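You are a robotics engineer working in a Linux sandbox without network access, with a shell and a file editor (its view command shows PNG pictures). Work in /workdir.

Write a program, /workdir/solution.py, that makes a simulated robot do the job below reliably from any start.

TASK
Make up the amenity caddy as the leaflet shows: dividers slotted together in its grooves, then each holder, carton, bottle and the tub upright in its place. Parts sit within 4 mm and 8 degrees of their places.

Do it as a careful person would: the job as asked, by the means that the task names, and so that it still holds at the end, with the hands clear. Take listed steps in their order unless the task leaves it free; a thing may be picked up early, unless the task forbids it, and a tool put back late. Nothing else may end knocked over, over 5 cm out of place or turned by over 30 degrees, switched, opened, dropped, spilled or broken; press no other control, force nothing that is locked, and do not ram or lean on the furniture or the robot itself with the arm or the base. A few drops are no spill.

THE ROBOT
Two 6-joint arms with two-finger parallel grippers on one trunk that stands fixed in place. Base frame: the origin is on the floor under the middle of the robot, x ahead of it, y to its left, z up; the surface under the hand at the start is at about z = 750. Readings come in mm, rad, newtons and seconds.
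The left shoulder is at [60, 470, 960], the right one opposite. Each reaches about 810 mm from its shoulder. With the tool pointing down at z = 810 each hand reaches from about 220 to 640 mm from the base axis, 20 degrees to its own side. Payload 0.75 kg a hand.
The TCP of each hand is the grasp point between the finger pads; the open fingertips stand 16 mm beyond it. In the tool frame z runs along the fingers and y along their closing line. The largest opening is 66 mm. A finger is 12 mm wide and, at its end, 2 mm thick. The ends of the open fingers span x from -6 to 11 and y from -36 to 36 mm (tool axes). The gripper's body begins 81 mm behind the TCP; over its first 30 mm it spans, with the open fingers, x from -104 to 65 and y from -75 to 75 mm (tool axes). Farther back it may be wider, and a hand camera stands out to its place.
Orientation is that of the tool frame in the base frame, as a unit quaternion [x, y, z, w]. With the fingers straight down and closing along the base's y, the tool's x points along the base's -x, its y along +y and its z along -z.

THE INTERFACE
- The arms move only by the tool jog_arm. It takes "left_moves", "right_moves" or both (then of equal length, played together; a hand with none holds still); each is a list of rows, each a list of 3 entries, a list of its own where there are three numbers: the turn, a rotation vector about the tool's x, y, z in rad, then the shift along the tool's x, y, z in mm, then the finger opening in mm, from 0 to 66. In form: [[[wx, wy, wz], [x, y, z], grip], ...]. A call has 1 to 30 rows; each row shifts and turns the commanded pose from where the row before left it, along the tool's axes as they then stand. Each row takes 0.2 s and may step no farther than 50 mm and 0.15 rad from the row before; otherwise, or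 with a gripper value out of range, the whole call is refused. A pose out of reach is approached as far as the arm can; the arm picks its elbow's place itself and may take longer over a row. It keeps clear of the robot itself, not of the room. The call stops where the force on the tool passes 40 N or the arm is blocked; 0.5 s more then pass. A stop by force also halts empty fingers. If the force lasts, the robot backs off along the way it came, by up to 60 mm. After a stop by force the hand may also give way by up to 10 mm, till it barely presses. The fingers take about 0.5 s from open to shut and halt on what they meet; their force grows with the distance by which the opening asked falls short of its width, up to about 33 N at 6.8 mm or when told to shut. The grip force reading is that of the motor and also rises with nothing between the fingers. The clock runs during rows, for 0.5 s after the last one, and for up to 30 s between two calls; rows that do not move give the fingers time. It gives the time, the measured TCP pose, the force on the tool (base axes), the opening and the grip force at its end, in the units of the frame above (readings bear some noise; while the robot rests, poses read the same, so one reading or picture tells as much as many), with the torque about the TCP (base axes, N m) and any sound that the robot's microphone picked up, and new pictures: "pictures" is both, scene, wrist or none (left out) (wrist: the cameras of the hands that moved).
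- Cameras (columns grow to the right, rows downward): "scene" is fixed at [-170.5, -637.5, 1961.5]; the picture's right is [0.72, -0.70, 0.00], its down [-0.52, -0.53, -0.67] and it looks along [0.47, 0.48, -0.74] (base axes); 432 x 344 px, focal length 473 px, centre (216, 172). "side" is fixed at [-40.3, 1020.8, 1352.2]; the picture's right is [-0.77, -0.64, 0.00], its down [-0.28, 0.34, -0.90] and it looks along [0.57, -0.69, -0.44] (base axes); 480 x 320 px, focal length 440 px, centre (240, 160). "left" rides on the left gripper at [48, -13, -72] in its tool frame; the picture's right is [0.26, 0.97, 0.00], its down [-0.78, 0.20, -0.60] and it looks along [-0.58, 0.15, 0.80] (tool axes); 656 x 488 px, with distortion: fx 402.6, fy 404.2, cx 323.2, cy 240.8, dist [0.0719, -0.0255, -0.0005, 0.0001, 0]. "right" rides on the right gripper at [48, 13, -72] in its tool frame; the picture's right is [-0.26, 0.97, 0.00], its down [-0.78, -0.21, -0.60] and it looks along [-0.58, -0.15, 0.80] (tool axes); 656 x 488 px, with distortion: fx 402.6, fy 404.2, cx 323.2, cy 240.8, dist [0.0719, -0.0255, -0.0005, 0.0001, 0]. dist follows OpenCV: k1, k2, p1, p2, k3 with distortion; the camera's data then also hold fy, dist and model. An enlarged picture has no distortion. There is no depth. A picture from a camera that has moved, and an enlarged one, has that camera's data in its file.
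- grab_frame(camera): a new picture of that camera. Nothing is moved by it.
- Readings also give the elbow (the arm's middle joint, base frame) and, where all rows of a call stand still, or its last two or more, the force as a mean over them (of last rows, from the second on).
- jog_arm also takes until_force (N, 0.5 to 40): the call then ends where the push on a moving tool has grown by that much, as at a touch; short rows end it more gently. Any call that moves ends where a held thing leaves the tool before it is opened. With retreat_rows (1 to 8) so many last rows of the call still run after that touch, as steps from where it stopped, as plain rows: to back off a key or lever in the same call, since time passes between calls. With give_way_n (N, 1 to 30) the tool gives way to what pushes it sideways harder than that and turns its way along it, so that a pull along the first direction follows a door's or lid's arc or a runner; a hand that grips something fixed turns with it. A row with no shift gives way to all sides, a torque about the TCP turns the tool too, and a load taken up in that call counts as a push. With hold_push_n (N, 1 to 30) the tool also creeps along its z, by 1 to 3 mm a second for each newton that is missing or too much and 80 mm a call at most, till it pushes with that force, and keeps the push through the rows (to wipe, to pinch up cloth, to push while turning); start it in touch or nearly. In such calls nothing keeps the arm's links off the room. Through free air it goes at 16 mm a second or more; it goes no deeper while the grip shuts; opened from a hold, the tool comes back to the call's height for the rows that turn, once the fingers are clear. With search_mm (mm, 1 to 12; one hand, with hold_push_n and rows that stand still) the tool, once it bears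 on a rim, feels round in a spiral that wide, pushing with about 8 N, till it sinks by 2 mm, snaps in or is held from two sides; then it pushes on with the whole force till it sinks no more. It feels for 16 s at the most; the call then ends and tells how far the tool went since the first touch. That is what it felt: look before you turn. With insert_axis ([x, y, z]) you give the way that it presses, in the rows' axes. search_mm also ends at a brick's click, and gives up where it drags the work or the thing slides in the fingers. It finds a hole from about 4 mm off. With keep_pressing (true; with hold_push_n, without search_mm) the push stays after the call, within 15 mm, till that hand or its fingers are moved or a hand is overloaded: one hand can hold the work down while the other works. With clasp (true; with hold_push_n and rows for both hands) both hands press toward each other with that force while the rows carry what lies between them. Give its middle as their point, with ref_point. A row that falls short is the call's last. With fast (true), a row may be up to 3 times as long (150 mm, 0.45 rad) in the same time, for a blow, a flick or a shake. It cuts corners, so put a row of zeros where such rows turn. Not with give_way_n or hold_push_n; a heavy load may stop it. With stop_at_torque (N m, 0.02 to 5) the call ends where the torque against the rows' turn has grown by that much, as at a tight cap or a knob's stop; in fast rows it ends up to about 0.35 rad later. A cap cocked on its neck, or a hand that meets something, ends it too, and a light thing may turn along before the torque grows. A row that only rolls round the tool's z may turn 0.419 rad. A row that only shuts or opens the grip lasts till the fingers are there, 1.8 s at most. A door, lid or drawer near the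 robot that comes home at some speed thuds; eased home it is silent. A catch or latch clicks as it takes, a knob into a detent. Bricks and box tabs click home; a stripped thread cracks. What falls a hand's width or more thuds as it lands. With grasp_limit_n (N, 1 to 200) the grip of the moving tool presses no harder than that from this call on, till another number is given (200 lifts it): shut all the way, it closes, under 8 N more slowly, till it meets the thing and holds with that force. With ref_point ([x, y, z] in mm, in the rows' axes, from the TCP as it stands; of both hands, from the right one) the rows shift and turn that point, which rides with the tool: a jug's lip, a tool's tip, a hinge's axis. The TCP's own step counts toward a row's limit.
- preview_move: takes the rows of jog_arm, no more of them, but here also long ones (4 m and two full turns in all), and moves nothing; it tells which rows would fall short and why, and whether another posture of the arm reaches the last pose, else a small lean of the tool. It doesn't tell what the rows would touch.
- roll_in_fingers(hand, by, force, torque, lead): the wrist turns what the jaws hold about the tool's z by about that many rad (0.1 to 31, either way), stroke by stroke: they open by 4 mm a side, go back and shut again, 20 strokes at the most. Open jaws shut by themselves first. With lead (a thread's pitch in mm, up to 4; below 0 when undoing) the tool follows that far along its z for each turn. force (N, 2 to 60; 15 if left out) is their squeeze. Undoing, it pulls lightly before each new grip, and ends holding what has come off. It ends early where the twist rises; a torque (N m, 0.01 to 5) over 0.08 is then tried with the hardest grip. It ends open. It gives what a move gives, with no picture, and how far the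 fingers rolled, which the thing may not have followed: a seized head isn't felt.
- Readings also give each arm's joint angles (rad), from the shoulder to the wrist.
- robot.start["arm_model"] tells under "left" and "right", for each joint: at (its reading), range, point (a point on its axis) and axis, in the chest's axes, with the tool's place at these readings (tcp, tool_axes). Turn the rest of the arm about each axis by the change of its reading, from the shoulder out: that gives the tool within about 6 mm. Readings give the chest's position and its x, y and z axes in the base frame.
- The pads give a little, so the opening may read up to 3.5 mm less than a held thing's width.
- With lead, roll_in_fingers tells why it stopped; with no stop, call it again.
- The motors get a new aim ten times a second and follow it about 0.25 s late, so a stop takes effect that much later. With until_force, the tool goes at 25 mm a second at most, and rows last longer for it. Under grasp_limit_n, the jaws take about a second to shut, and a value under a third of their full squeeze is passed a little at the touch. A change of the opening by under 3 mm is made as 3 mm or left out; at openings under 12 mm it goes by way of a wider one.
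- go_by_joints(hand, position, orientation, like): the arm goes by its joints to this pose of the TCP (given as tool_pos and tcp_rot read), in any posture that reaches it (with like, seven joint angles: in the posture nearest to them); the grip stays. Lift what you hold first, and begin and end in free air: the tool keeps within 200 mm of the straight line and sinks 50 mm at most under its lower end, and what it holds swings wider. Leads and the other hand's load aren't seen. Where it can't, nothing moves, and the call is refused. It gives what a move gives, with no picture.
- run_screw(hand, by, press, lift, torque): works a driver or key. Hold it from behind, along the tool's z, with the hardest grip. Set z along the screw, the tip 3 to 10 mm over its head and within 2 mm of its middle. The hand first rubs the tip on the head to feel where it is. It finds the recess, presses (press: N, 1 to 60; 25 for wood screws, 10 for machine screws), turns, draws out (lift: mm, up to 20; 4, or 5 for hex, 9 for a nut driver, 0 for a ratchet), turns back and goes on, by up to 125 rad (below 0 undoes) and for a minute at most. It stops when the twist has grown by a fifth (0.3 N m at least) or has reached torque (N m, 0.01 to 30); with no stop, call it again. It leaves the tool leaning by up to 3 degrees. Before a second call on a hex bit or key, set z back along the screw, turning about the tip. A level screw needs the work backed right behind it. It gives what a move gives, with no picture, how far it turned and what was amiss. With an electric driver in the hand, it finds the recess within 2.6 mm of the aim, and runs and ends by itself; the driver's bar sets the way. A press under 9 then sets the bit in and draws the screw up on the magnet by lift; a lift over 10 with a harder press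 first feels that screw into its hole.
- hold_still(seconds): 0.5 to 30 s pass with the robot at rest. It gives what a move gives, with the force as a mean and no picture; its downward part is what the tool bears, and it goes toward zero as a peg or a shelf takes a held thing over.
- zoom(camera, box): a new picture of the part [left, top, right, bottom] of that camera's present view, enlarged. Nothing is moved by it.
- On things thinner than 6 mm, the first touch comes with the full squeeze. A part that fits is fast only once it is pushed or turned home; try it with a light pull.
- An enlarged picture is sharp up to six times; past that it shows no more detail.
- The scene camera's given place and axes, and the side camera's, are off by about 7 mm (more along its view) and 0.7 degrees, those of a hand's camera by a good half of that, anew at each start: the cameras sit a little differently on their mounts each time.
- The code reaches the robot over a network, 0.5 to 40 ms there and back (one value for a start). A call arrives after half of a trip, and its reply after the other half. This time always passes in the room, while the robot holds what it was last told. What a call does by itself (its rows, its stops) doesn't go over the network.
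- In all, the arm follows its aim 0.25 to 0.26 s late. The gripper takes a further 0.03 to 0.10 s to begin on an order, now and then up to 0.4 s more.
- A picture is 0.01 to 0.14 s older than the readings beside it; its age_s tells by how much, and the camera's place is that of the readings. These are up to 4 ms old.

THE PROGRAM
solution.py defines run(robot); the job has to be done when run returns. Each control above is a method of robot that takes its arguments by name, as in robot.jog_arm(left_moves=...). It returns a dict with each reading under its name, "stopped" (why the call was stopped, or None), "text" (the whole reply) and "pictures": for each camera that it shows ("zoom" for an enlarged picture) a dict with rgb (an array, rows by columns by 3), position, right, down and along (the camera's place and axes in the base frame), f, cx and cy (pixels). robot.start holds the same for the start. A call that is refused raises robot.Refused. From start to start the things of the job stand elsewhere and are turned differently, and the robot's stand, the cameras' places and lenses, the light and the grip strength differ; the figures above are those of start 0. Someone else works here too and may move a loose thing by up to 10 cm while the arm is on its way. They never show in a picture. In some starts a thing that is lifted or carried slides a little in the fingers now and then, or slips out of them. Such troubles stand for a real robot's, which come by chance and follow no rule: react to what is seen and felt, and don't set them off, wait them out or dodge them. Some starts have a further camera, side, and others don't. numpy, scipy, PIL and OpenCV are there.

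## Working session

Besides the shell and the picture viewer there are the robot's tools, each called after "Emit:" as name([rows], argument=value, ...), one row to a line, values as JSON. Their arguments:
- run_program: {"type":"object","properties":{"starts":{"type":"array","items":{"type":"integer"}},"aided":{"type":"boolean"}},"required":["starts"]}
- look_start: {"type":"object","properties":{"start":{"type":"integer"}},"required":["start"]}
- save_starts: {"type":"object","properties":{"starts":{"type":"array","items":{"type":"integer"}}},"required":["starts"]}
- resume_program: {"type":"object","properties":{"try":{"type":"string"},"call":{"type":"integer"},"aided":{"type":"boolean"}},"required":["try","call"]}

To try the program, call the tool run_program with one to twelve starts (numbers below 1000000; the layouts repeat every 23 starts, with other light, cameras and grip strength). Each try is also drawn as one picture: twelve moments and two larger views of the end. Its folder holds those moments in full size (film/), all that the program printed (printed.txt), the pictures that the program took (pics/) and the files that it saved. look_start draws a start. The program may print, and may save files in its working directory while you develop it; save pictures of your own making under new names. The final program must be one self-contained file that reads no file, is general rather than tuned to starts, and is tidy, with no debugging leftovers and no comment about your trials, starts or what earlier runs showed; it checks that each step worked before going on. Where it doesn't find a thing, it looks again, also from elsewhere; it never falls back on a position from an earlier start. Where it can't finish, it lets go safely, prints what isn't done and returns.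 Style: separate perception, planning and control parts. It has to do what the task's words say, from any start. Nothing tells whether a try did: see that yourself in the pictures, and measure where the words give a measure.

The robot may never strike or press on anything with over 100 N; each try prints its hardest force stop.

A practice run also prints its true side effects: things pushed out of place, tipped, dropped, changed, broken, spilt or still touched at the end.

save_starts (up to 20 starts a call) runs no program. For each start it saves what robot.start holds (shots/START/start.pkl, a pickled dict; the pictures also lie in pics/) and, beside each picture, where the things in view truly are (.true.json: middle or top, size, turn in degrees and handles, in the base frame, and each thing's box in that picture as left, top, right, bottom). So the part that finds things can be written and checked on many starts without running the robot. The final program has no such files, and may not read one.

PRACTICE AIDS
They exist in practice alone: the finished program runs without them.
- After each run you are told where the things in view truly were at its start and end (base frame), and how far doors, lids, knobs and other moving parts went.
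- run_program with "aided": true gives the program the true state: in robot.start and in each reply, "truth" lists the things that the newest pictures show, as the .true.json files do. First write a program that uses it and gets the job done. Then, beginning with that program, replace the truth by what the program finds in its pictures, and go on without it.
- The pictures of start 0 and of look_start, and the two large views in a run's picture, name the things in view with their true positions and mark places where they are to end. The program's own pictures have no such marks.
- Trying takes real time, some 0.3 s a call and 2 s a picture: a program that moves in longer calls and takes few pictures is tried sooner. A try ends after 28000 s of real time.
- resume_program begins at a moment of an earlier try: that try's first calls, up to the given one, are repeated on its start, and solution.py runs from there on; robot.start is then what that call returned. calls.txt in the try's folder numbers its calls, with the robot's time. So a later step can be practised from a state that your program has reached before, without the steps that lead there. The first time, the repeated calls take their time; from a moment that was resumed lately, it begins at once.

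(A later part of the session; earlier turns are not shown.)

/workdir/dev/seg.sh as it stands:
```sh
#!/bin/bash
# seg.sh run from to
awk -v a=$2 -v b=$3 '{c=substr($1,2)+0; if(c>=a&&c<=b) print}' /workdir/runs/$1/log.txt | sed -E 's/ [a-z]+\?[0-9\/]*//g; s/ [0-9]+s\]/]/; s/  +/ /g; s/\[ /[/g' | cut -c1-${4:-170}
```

```bash
cd /workdir && grep -H "STOPPED" runs/040_*/log.txt | cut -c6-200; dev/seg.sh 040_start215 505 527 170; echo; dev/seg.sh 040_start210 172 235 160 | grep -vE "\] mv"
```

```text
040_start210/log.txt:[255 356s] STOPPED stopped in row 5 (left hand): the held thing left the tool; the commanded pose is now the measured one
040_start211/log.txt:[390 559s] STOPPED stopped in row 5 (right hand): the held thing left the tool; the commanded pose is now the measured one
040_start214/log.txt:[463 624s] STOPPED stopped in row 5 (right hand): the held thing left the tool; the commanded pose is now the measured one
040_start215/log.txt:[491 647s] STOPPED stopped in row 5 (right hand): the held thing left the tool; the commanded pose is now the measured one
[505] mv r [315.1 -29.9 883.7] miss [0.3 0.1 1.2] [0.1 0. -0.2] F [0.9 1.8 3.2] C
[506] mv r [315.1 -29.9 876.9] miss [0.3 0.4 1.7] [-0.1 0.1 0.3] F [0.2 0.2 2.8] C
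[507] mv r [315.1 -29.8 870.6] miss [0.6 1. 1.4] [-0.1 -0.1 0.3] F [0.9 1.7 3.2] C
[508] mv r [315.1 -29.8 865.8] miss [1.8 2.4 2.8] [0.6 -0.2 -0.3] F [1.8 2.6 9.7] C
[510] look l caddy+86/97 seho+74/29 totr+97/67 fiho+61/43 tub+80/28 shca+84/67 soap+83/17 shamp+74/57 condi+83/35 shge+84/46
[511] look r seho+65/57 lotio+74/67~5 fitr+100/92 shge+79/21
[511] rel lotio caddy+lotio+seho [1.8 -0.7 1.2] tilt [-1.2 -2. ] yaw 0.00 sd [0.39, 0.39, 0.42] h 0.5..1.8
[511] ## release
[512] grip r 43.0 -> 43.2 0.0
[513] mv r [317.3 -28.6 932. ] miss [1.3 0.4 1.5] [0. -0.5 0.1] F [-0.6 0.1 -5.3] 
[514] look l caddy+85/98 seho+79/28 lotio+95/31 totr+97/104 fiho+65/47 tub+88/29 shca+93/67 soap+88/17 shamp+70/57 condi+83/35 shge+87/46
[515] look r caddy+84/28 fitr+100/129 fiho!36/44 condi+77/18
[515] rel lotio caddy+lotio+seho [1.2 0.3 0.2] tilt [-0.4 -1.2] yaw 0.00 sd [0.62, 0.81, 0.57] h -0.2..0.5
[515] ## missing_from_caddy ['long divider', 'first short divider', 'second short divider', 'first holder', 'second holder', 'tub', 'soap', 'shower cap', 'dental kit', 's
[515] ## inspect [292.5 0.7] 330 ['left']
[516] mv r [330. -330. 980.] miss [-1. 3. 3.2] [1.3 -0.5 0.5] F [1.4 1.5 0.4] 
[517] mv l [176.7 57.5 987.1] miss [-1. 4.1 0.6] [-0.5 0. -0.1] F [-0.4 4.4 -4.5] 
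[518] look l caddy+91/204~5 totr+98/181 fiho+72/33 seho+69/45 tub+85/57 deki+97/56 shca+93/59 soap+95/27 shamp+77/17 condi+83/37 shge+84/40 lotio+92/42
[518] ## inspect [292.5 0.6] 330 ['right']
[519] mv l [330. 330. 980.] miss [0.7 -0.3 1.7] [-1.2 0. -0.2] F [1.6 -1.9 -0.2] 
[520] mv r [176.6 -56.1 987.1] miss [-0.7 -1.7 1. ] [-0. -0.2 -0.1] F [-1.4 -4.8 -2.9] 
[521] look r caddy+92/206~3 fitr+100/160 totr+95/33 seshdi+73/24 fiho+78/30 seho+79/49 tub+79/52 deki+95/41 shca+91/58 soap+95/42 shamp+91/39 condi+80/41 shge+79/42 lotio
[521] ## inspect [292.3 0.8] 330 ['left']
[522] mv r [330. -330. 980.] miss [-0.2 3.2 2.9] [1.2 0.2 0.2] F [2. 1.4 -1.2] 
[523] mv l [131. -16.2 962.3] miss [-0.1 3.4 0.8] [-0.1 -0.3 -0.2] F [-0.2 6.3 -4.3] 
[524] look l caddy+66/180 fitr+100/25 totr+94/85~4 fiho+80/27 seho+79/19~2 tub+86/37 deki+86/42 shca+89/59 soap+86/32 shamp+92/16 condi+86/40 shge+82/41 lotio+94/40
[524] ## inspect [292.2 0.7] 330 ['right']
[525] mv l [330. 330. 980.] miss [0.8 -1. 1.9] [-1. -0.3 -0.1] F [-0.9 -0.7 -3.3] 
[526] mv r [130.9 17.7 962.3] miss [1.6 -1. -1.2] [-0.6 -0.1 0.2] F [0.5 -4.9 -2. ] 
[527] look r caddy+92/178~3 totr+83/54 fishdi+82/42 fiho+75/24 seho+81/21 tub+75/28 deki+83/45 shca+90/60 soap+91/27 shamp+87/33 condi+91/40 shge+88/40 lotio+91/40
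[527] ## push_caddy_back [521.2 81.4]
[527] ## slide_caddy
[527] ## shove right

[172] look l caddy+93/25~4 fiho+78/214~2 totr+92/48~3 tub!6/21 deki+60/50~12 shca+83/19~7
[172] rel fiho caddy+fiho [-9.6 -3.9 75.8] tilt [1.5 1.8] yaw 0.42 sd [0.88, 1.26, 1.42] h 73.8..77.8
[174] look r caddy+84/173 fiho+82/109~6 lodi+80/58 seshdi+100/14~3
[175] look l caddy+84/62~2 fiho+81/214~4 totr+87/34~8 deki+70/53~4 shca+92/24
[175] rel fiho caddy+fiho [-0.2 -2.5 39.3] tilt [-0.3 0.1] yaw 0.02 sd [0.48, 0.32, 0.65] h 39.1..39.6
[175] ## enter
[177] stir l 1.2 miss [0.4 -1.9 4.4] F [4. -8.8 -1.2]
[178] look r caddy+86/158 fiho+91/98~6 lodi+93/48
[179] look l caddy+85/61 fiho+80/210~4 totr+94/38 deki+75/59~3 shca+98/23
[179] rel fiho caddy+fiho [-1.5 -2. 32.2] tilt [-0.4 -1. ] yaw -0.19 sd [0.24, 0.25, 0.26] h 31.4..33.1
[183] stir l 1.5 miss [0.1 -1.2 3.3] F [5.9 -11.9 -1.6]
[184] look r caddy+87/166 fiho+88/102~6 lodi+94/48 fishdi+96/14
[185] look l caddy+83/60 fiho+81/208~4 totr+90/41 deki+74/52 shca+93/23
[185] rel fiho caddy+fiho [0.8 -0.9 31. ] tilt [-0.2 -2.6] yaw 0.29 sd [0.22, 0.33, 0.23] h 29.1..32.9
[188] stir l 1.8 miss [0.9 -2.8 3.7] F [6. -10.4 -3.2]
[189] look r caddy+86/155 fiho+93/100~5 lodi+96/40 fishdi+94/14
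[190] look l caddy+87/62 fiho+80/203~4 totr+94/30~3 deki+78/50 shca+100/22
[190] rel fiho caddy+fiho [-1.5 -1.7 31.5] tilt [-0.3 -1.5] yaw 0.31 sd [0.22, 0.48, 0.22] h 30.3..32.7
[194] stir l 2.1 miss [0.4 -1.6 3.6] F [5.5 -11.2 -2.6]
[195] look r caddy+87/163 fiho+91/106~6 lodi+98/48
[196] look l caddy+87/56 fiho+81/200~4 totr+88/26 deki+78/51 shca+97/22
[196] rel fiho caddy+fiho [-0.3 -1.3 31.7] tilt [-0.2 -1.3] yaw 0.16 sd [0.2, 0.52, 0.2] h 30.6..32.7
[200] stir l 2.4 miss [0.2 -0.2 3.7] F [5.7 -11.3 -1.9]
[201] look r caddy+86/164 fiho+92/104~6 lodi+97/48
[202] look l caddy+85/58 fiho+80/199~4 totr+91/25 deki+74/51 shca+99/22
[202] rel fiho caddy+fiho [1.6 -0.9 31.6] tilt [-0.1 -1.8] yaw 0.45 sd [0.21, 0.56, 0.2] h 30.2..32.9
[205] stir l 2.4 miss [0.2 -1.1 3.1] F [5.9 -11.4 -2.2]
[206] look r caddy+86/164 fiho+88/101~7 lodi+99/48 fishdi+81/14
[207] look l caddy+86/61 fiho+81/193~4 totr+93/30 deki+68/49 shca+100/20
[207] rel fiho caddy+fiho [1.4 -1. 30.8] tilt [-0.3 -2.9] yaw 0.26 sd [0.21, 0.59, 0.2] h 28.6..32.9
[208] #FAILED enter
[209] ## inspect [311.2 -7.3] 410
[212] look r caddy+84/365~22 totr+98/66~7 lodi+97/102 fishdi+87/55 seshdi+97/45 shca+97/36~5
[212] ## approach
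[212] ## plan
[215] look r caddy+79/181~16 fiho+91/90~6 lodi+97/32 fishdi+93/19 seshdi+96/29 shca+100/14
[216] look l caddy+98/35 fiho+83/189~3 totr+86/39 deki+65/37 shca+85/14
[216] rel fiho caddy+fiho [1.5 -1.5 57.8] tilt [-0.5 -2.6] yaw 0.01 sd [0.32, 0.63, 0.38] h 55.8..59.8
[218] look r caddy+79/157 fiho+83/99~3 lodi+98/20
[219] look l caddy+83/68 fiho+83/189 totr+94/37~5 deki+69/38 shca+98/16~3
[219] rel fiho caddy+fiho [3. 1.1 37.1] tilt [0.1 -0.5] yaw 0.20 sd [0.33, 0.41, 0.33] h 36.7..37.5
[219] ## enter
[221] stir l 1.2 miss [0. -2.2 2.5] F [5.2 -8.7 -4.6]
[222] look r caddy+80/151 fiho+96/82
[223] look l caddy!3/71 fiho+83/189 totr+87/33 deki+65/34~3 shca+93/15~3
[223] rel fiho caddy+fiho [-2.8 -0.3 31.8] tilt [-0.2 0.4] yaw 0.22 sd [0.44, 0.31, 0.33] h 31.5..32.1
[227] stir l 1.5 miss [0.4 -0.2 0.5] F [2.5 -5.2 -4.9]
[228] look r caddy+82/162 fiho+95/81
[229] look l caddy+78/73 fiho+82/189 totr+80/44~2 deki+68/37 shca+94/17
[229] rel fiho caddy+fiho [0.2 -1.6 28.5] tilt [-0.3 -0. ] yaw -0.02 sd [0.38, 0.31, 0.33] h 28.3..28.6
[229] ## lower
[229] ## sink 0
```

```bash
cd /workdir && cat build.sh && wc -l src/*.py && awk 'length>120{print FILENAME": "FNR}' src/*.py; diff -r src tmp/src_040 && echo same; ls runs | tail -15
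```

```text
#!/bin/bash
# no args: only dev/sol.py ; "final": solution.py = sol ; files: solution.py = sol + files
cd /workdir; cat src/[a-z]_*.py > dev/sol.py
if [ "$1" = final ]; then cp dev/sol.py solution.py; elif [ -n "$1" ]; then cat dev/sol.py "$@" > solution.py; fi
   157 src/a_head.py
   233 src/b_models.py
   390 src/c_vision.py
   329 src/d_belief.py
   442 src/e_planning.py
   200 src/f_control.py
   504 src/g_job.py
  2255 total
same
038_start203
039_start202
039_start203
040_start209
040_start210
040_start211
040_start212
040_start213
040_start214
040_start215
040_start216
040_start217
040_start218
040_start219
040_start220
```

```bash
cd /workdir && cat src/a_head.py src/b_models.py
```

```text
"""Make up the amenity caddy as its leaflet shows.

The caddy is drawn to where both arms reach it, filled in the leaflet's order and slid back.
One hand carries each part while the other hand's camera watches it go in.

Parts of this file: geometry, models, perception, planning, control, job.
Units are mm, rad and s. A pose is a 4 x 4 matrix; a twist is a small turn about a
thing's origin followed by a shift, both along the base's axes.
"""
import contextlib
import functools
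import itertools
from collections import Counter, namedtuple

import cv2
import numpy as np
from scipy.linalg import block_diag
from scipy.ndimage import gaussian_filter1d, maximum_filter1d
from scipy.spatial import ConvexHull
from scipy.spatial.transform import Rotation


# ======================================================================================
# Geometry
# ======================================================================================

X, Y, Z = np.eye(3)
DEG = np.pi / 180


def unit(v):
    return v / np.maximum(np.linalg.norm(v, axis=-1, keepdims=True), 1e-12)


def skew(v):
    return np.array([[0, -v[2], v[1]], [v[2], 0, -v[0]], [-v[1], v[0], 0]], float)


def spin(turn):
    """Rotation matrix of a rotation vector."""
    return cv2.Rodrigues(np.asarray(turn, float))[0]


def turn_of(rotation):
    return Rotation.from_matrix(rotation).as_rotvec()


def frame(rotation=np.eye(3), place=(0, 0, 0)):
    pose = np.eye(4)
    pose[:3, :3], pose[:3, 3] = rotation, place
    return pose


def upright(place, yaw=0.0):
    return frame(spin(Z * yaw), place)


def inverse(pose):
    return frame(pose[:3, :3].T, -pose[:3, :3].T @ pose[:3, 3])


def carry(pose, points):
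    """Points of a thing's own frame in the frame that its pose is given in."""
    return np.asarray(points, float) @ pose[:3, :3].T + pose[:3, 3]


def shifted(pose, shift):
    return frame(pose[:3, :3], pose[:3, 3] + shift)


def nudged(pose, twist):
    return frame(spin(twist[:3]) @ pose[:3, :3], pose[:3, 3] + twist[3:])


def twist_between(start, end):
    return np.r_[turn_of(end[:3, :3] @ start[:3, :3].T), end[:3, 3] - start[:3, 3]]


def lever(offset):
    """Turns a twist about one point into the same motion about a point offset from it."""
    matrix = np.eye(6)
    matrix[3:, :3] = -skew(offset)
    return matrix


def yaw_of(pose):
    return np.arctan2(pose[1, 0], pose[0, 0])


def wrapped(angle, period=2 * np.pi):
    return (angle + period / 2) % period - period / 2


def squared(pose):
    """An upright pose turned to lie along the base's axes."""
    return upright(pose[:3, 3], yaw_of(pose) - wrapped(yaw_of(pose), np.pi / 2))


def spread(turn, shift):
    """Covariance of a twist from its standard deviations (numbers or triples)."""
    return np.diag(np.r_[np.broadcast_to(turn, 3), np.broadcast_to(shift, 3)].astype(float) ** 2)


def in_axes(pose, covariance):
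    """A covariance that is given in a pose's own axes, in the axes of its parent."""
    axes = np.kron(np.eye(2), pose[:3, :3])
    return axes @ covariance @ axes.T


class Solid:
    """A convex piece of a thing; it may have a paint of its own."""

    def __init__(self, corners, paint=None):
        self.corners = np.array(corners, float)
        planes = np.unique(ConvexHull(self.corners).equations.round(7), axis=0)
        self.normals, self.offsets = planes[:, :3], planes[:, 3]
        self.paint = paint

    def distance(self, points):
        """About how far the points lie outside; below zero inside."""
        return (points @ self.normals.T + self.offsets).max(-1)

    def hit(self, eye, rays, grown=0.0):
        """How far along each ray the solid begins (inf for a miss), and at which face."""
        slope = rays @ self.normals.T
        slope[np.abs(slope) < 1e-9] = 1e-9
        reach = (grown - self.offsets - self.normals @ eye) / slope
        entries = np.where(slope < 0, reach, -np.inf)
        enter, leave = entries.max(1), np.where(slope > 0, reach, np.inf).min(1)
        return np.where((enter < leave) & (leave > 0), enter, np.inf), entries.argmax(1)


def block(xs, ys, zs, paint=None):
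    return Solid(list(itertools.product(xs, ys, zs)), paint)


def circle(radius, z, x=0.0, count=24):
    angles = np.arange(count) * 2 * np.pi / count
    return np.c_[x + radius * np.cos(angles), radius * np.sin(angles), np.full(count, z)]


def drum(radius, bottom, top, x=0.0, paint=None):
    return Solid(np.r_[circle(radius, bottom, x), circle(radius, top, x)], paint)


def rectangle(length, width, z):
    return np.array([[-length, -width, 2 * z], [length, -width, 2 * z],
                     [length, width, 2 * z], [-length, width, 2 * z]]) / 2


def loop_lines(polygon):
    return list(zip(polygon, np.roll(polygon, -1, axis=0)))


def prism_lines(polygon, depth):
    polygon = np.array(polygon, float)
    return loop_lines(polygon) + loop_lines(polygon + depth) + list(zip(polygon, polygon + depth))


# ======================================================================================
# Models: the things, the leaflet's plan and the robot
# ======================================================================================

TABLE, PLATFORM_EDGE, PLATFORM_TOP = 750.0, 170.0, 833.0
TRAY_FLOOR = 5.0
CADDY_SIZE, CADDY_WALL, CADDY_FLOOR = (252.0, 116.0, 44.0), 10.0, 10.0
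GROOVE_WIDTH, GROOVE_DEPTH = 5.0, 4.0
LONG_GROOVE, SHORT_GROOVES = -9.5, (-29.5, 58.5)
BORES, BORE_RADIUS, BORE_FLOOR = (-19.5, 19.5), 16.25, 6.0


class Shape:
    """How a thing looks. Its origin is the middle of its foot, x its length and z its height.

    lines are straight edges, rings are (radius, z, x) and flanks are (radius, bottom, top) of
    round sides. period is the yaw after which it looks the same, 0 for a round thing. give is
    how far its sides may be dented in a grip.
    """

    def __init__(self, size, solids, lines=(), rings=(), flanks=(), period=np.pi, give=0.0):
        self.size, self.give = np.array(size, float), give
        self.solids, self.rings, self.flanks, self.period = solids, rings, flanks, period
        self.lines = np.array(lines, float).reshape(-1, 2, 3)
        self.corners = np.concatenate([solid.corners for solid in solids])
        self.hull, self.foot = Solid(self.corners), self.corners[self.corners[:, 2] < 0.1]
        self.centre, self.extent = (self.corners.min(0) + self.corners.max(0)) / 2, np.ptp(self.corners, axis=0) / 2
        self.radius = np.linalg.norm(self.corners - self.centre, axis=1).max()

    def distance(self, points):
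        return np.min([solid.distance(points) for solid in self.solids], axis=0)

    def turned(self, turn):
        """The pose after a turn about its middle."""
        return frame(spin(turn), self.centre - spin(turn) @ self.centre)


def box_shape(length, width, height, give=0.0):
    solid = block((-length / 2, length / 2), (-width / 2, width / 2), (0, height))
    return Shape((length, width, height), [solid], prism_lines(rectangle(length, width, 0), Z * height), give=give)


def ways_to_lie(shape):
    """For each side that a thing may fall on: the box that it then fills, and its pose in that box's frame."""
    for axis in (X, Y) if shape.period else (Y,):
        size = np.abs(spin(axis * np.pi / 2) @ shape.size)
        if size[2] < 2 * size[:2].min():
            yield box_shape(*size), shifted(shape.turned(axis * np.pi / 2), Z * size[2] / 2 - shape.centre)


def basin_solids(length, width, height, wall, floor, floor_paint=None):
    x, y = length / 2, width / 2
    return ([block((-x, x), (-y, y), (0, floor), floor_paint)]
            + [block((-x, x), (s * y, s * (y - wall)), (0, height)) for s in (-1, 1)]
            + [block((s * x, s * (x - wall)), (-y, y), (0, height)) for s in (-1, 1)])


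def notched(start, end, places, width, depth):
    """The corners along a side from start to (not with) end, with notches at these distances."""
    start, along = np.array(start, float), unit(np.subtract(end, start))
    corners = [start]
    for place in sorted(places):
        first, last = start + along * (place - width / 2), start + along * (place + width / 2)
        corners += [first, first + depth, last + depth, last]
    return corners


def caddy_shape():
    length, width, height = CADDY_SIZE
    inner = rectangle(length - 2 * CADDY_WALL, width - 2 * CADDY_WALL, CADDY_FLOOR)
    x, y = inner[2, :2]
    sides = [([x + g for g in SHORT_GROOVES], -Y), ([y + LONG_GROOVE], X),
             ([x - g for g in SHORT_GROOVES], Y), ([y - LONG_GROOVE], -X)]
    cavity = [corner for (start, end), (places, way) in zip(loop_lines(inner), sides)
              for corner in notched(start, end, places, GROOVE_WIDTH, way * GROOVE_DEPTH)]
    lines = prism_lines(rectangle(length, width, 0), Z * height) + prism_lines(cavity, Z * (height - CADDY_FLOOR))
    solids, tall = basin_solids(*CADDY_SIZE, CADDY_WALL, CADDY_FLOOR, 'floor'), (CADDY_FLOOR, height + 0.02)
    wide, deep = np.array([-0.5, 0.5]) * GROOVE_WIDTH, np.array([-0.02, GROOVE_DEPTH])
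    for side in (-1, 1):
        solids.append(block(side * (x + deep), LONG_GROOVE + wide, tall, 'groove'))
        solids += [block(place + wide, side * (y + deep), tall, 'groove') for place in SHORT_GROOVES]
    solids.append(block((-47, 47), (-width / 2 - 0.02, -width / 2), (12, 32), 'label'))
    lines += loop_lines(np.array([(u, -width / 2, z) for u, z in ((-47, 12), (47, 12), (47, 32), (-47, 32))]))
    return Shape(CADDY_SIZE, solids, lines, period=2 * np.pi)


def tray_shape(length, width):
    lines = prism_lines(rectangle(length, width, 0), Z * 11)
    return Shape((length, width, 11), basin_solids(length, width, 11, 4, TRAY_FLOOR), lines)


def divider_shape(length, top_slots=(), foot_slots=()):
    x, height = length / 2, 34.0
    face = (notched((-x, -2, 0), (x, -2, 0), [x + s for s in foot_slots], GROOVE_WIDTH, Z * 17) + [(x, -2, 0)]
            + notched((x, -2, height), (-x, -2, height), [x - s for s in top_slots], GROOVE_WIDTH, -Z * 17)
            + [(-x, -2, height)])
    cuts = [-x] + [s + side * GROOVE_WIDTH / 2 for s in (*top_slots, *foot_slots) for side in (-1, 1)] + [x]
    solids = [block(xs, (-2, 2), (0, height)) for xs in zip(cuts[::2], cuts[1::2])]
    solids.append(block((-x, x), (-2, 2), (0, 17) if top_slots else (17, height)))
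    return Shape((length, 4, height), solids, prism_lines(face, Y * 4), period=2 * np.pi)


def holder_shape():
    shape = box_shape(81, 53, 48)
    shape.solids += [drum(BORE_RADIUS, 47.9, 48.02, x, 'bore') for x in BORES]
    shape.rings = [(BORE_RADIUS, 48.03, x) for x in BORES]
    return shape


def bottle_shape():
    body = Solid(np.r_[circle(15.5, 0), circle(15.5, 73), circle(12.5, 77)])
    return Shape((31, 31, 95), [body, drum(12.5, 77, 95)], rings=[(15.5, 0, 0), (15.5, 73, 0), (12.5, 95, 0)],
                 flanks=[(15.5, 3, 71), (12.5, 79, 94)], period=0, give=0.3)


def tub_shape():
    body = Solid(np.r_[circle(25.4, 0), circle(25.9, 1.5), circle(25.9, 72.5), circle(25.5, 73.6)], 'gloss')
    return Shape((52, 52, 74), [body, drum(25.95, 42, 58.5)], flanks=[(25.95, 2, 72)], period=0, give=0.6,
                 rings=[(25.6, 0.5, 0), (25.95, 42, 0), (25.95, 58.5, 0), (25.5, 73.6, 0)])


CADDY, HOLDER, BOTTLE, TUB = caddy_shape(), holder_shape(), bottle_shape(), tub_shape()
LONG_DIVIDER = divider_shape(239, top_slots=SHORT_GROOVES)
SHORT_DIVIDER = divider_shape(103, foot_slots=[LONG_GROOVE])
LARGE_CARTON, SMALL_CARTON = box_shape(80, 32, 68, give=0.3), box_shape(52, 32, 62, give=0.3)

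# name: (shape, paint)
THINGS = {
    'caddy': (CADDY, 'grey'),
    'fittings tray': (tray_shape(280, 230), 'brown'),
    'toiletries tray': (tray_shape(250, 230), 'brown'),
    'long divider': (LONG_DIVIDER, 'wood'),
    'first short divider': (SHORT_DIVIDER, 'wood'),
    'second short divider': (SHORT_DIVIDER, 'wood'),
    'first holder': (HOLDER, 'wood'),
    'second holder': (HOLDER, 'wood'),
    'tub': (TUB, 'teal'),
    'dental kit': (LARGE_CARTON, 'blue'),
    'shower cap': (LARGE_CARTON, 'yellow'),
    'soap': (SMALL_CARTON, 'purple'),
    'shampoo': (BOTTLE, 'orange'),
    'conditioner': (BOTTLE, 'white'),
    'shower gel': (BOTTLE, 'green'),
    'lotion': (BOTTLE, 'pink'),
}
TRAYS = ['fittings tray', 'toiletries tray']
PARTS = [name for name in THINGS if name not in ['caddy'] + TRAYS]
DIVIDERS = [name for name in PARTS if name.endswith('divider')]
# The outline of these parts doesn't tell their top from their foot.
PLAIN = [name for name in PARTS if THINGS[name][0] in (TUB, LARGE_CARTON, SMALL_CARTON)]
TRAY_OF = {name: TRAYS[THINGS[name][1] != 'wood'] for name in PARTS}
TRAY_GROUND, SPECK = box_shape(300, 300, TRAY_FLOOR), box_shape(0.1, 0.1, 0.1)

# A shape at a pose. One that is grown by some mm is only known roughly: it hides things but has no edges to match.
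Body = namedtuple('Body', 'shape paint pose grown')
PLATFORM = Body(box_shape(500, 1400, PLATFORM_TOP - TABLE), 'black', upright((PLATFORM_EDGE - 250, 0, TABLE)), 6)

HANDS, SIDES = ('left', 'right'), {'left': 1, 'right': -1}
SHOULDERS = {'left': np.array([60.0, 470.0, 960.0]), 'right': np.array([60.0, -470.0, 960.0])}
UPPER_ARM, FOREARM, HAND_LENGTH, ELBOW_KINK = 305.94, 300.0, 199.7, 0.1974
HALF_BREADTH, WIDEST = 595.0, 66.0
FINGERTIP, PAD = np.array([3.1, 0.0, 16.0]), np.array([3.1, 0.0, 9.0])
CAMERA_PLACES = {'left': np.array([48.0, -13.0, -72.0]), 'right': np.array([48.0, 13.0, -72.0])}


def other_hand(hand):
    return HANDS[hand == 'left']


def finger_corners(side, opening, sections):
    """Sections of a finger are rows of z, x from, x to, inner y and outer y, with y from the pad's face."""
    return np.array([(x, side * (opening / 2 + y), z) for z, x0, x1, y0, y1 in sections
                     for x in (x0, x1) for y in (y0, y1)])


@functools.lru_cache(None)
def fingertips_shape(opening):
    """The outline of the fingers' ends as the hand's own camera sees it, in the tool frame."""
    fingers = [finger_corners(side, opening, [(16, -2, 8.25, 0.1, 0.3), (-4, -8.8, 12.45, 1.9, 8.7)])
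               for side in (-1, 1)]
    lines = [(corners[i], 0.2 * corners[i] + 0.8 * corners[j]) for corners in fingers
             for i, j in ((0, 4), (3, 7), (0, 2), (2, 0))]
    return Shape((0, 0, 0), [Solid(corners) for corners in fingers], lines)


@functools.lru_cache(None)
def gripper_shape(opening):
    """The gripper in its tool frame: fingers, rail, camera mounts and wrist."""
    sections = [(16, -2, 8.3, 0, 2), (-34, -21, 22, 4, 24.5), (-48, -28, 26, 4, 26), (-76, -20, 20, 6, 28)]
    solids = [Solid(finger_corners(side, opening, sections)) for side in (-1, 1)]
    solids += [block((-28, 28), (-76, 76), (-112, -76)), block((28, 66), (-24, 24), (-102, -78)),
               block((-106, -28), (-26, 26), (-150, -84)), block((-36, 36), (-36, 36), (-225, -112))]
    lines = [pair for solid in solids for pair in itertools.combinations(solid.corners, 2)]
    return Shape((170, 152, 0), solids, lines)


def arm_links(hand, joints):
    """The elbow, the wrist and the tool's pose at these joint angles."""
    waist, shoulder, elbow, forearm, wrist, roll = joints
    plane = spin(Z * waist)
    lower = plane @ spin(Y * (shoulder + elbow))
    rotation = lower @ spin(Z * forearm) @ spin(Y * wrist) @ spin(Z * roll)
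    elbow_place = SHOULDERS[hand] + (plane @ spin(Y * (shoulder + ELBOW_KINK)))[:, 2] * UPPER_ARM
    wrist_place = elbow_place + lower[:, 2] * FOREARM
    return elbow_place, wrist_place, frame(rotation, wrist_place + rotation[:, 2] * HAND_LENGTH)


def tool_at(hand, joints):
    return arm_links(hand, joints)[2]


def stretch(hand, tool):
    """From the shoulder to the wrist."""
    return tool[:3, 3] - tool[:3, 2] * HAND_LENGTH - SHOULDERS[hand]


def joints_for(hand, tool):
    """Joint angles for a tool pose, elbow up; for a pose too far off, those of the stretched arm."""
    wrist = stretch(hand, tool)
    span = min(np.linalg.norm(wrist), UPPER_ARM + FOREARM - 0.5)
    waist, slope = np.arctan2(wrist[1], wrist[0]), np.arctan2(np.hypot(*wrist[:2]), wrist[2])
    upper = slope - np.arccos(min((UPPER_ARM ** 2 + span ** 2 - FOREARM ** 2) / (2 * UPPER_ARM * span), 1))
    lower = slope + np.arccos(min((FOREARM ** 2 + span ** 2 - UPPER_ARM ** 2) / (2 * FOREARM * span), 1))
    turn = (spin(Z * waist) @ spin(Y * lower)).T @ tool[:3, :3]
    return np.array([waist, upper - ELBOW_KINK, lower - upper + ELBOW_KINK, np.arctan2(turn[1, 2], turn[0, 2]),
                     np.arccos(np.clip(turn[2, 2], -1, 1)), np.arctan2(turn[2, 1], -turn[2, 0])])


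def tool_rotation(heading, lean=0.0, bank=0.0):
    """Fingers down with the camera looking along the heading, then leaning that way, then banked sideways."""
    return spin(Z * heading) @ spin(-Y * lean) @ spin(X * bank) @ np.diag([-1.0, 1.0, -1.0])
```

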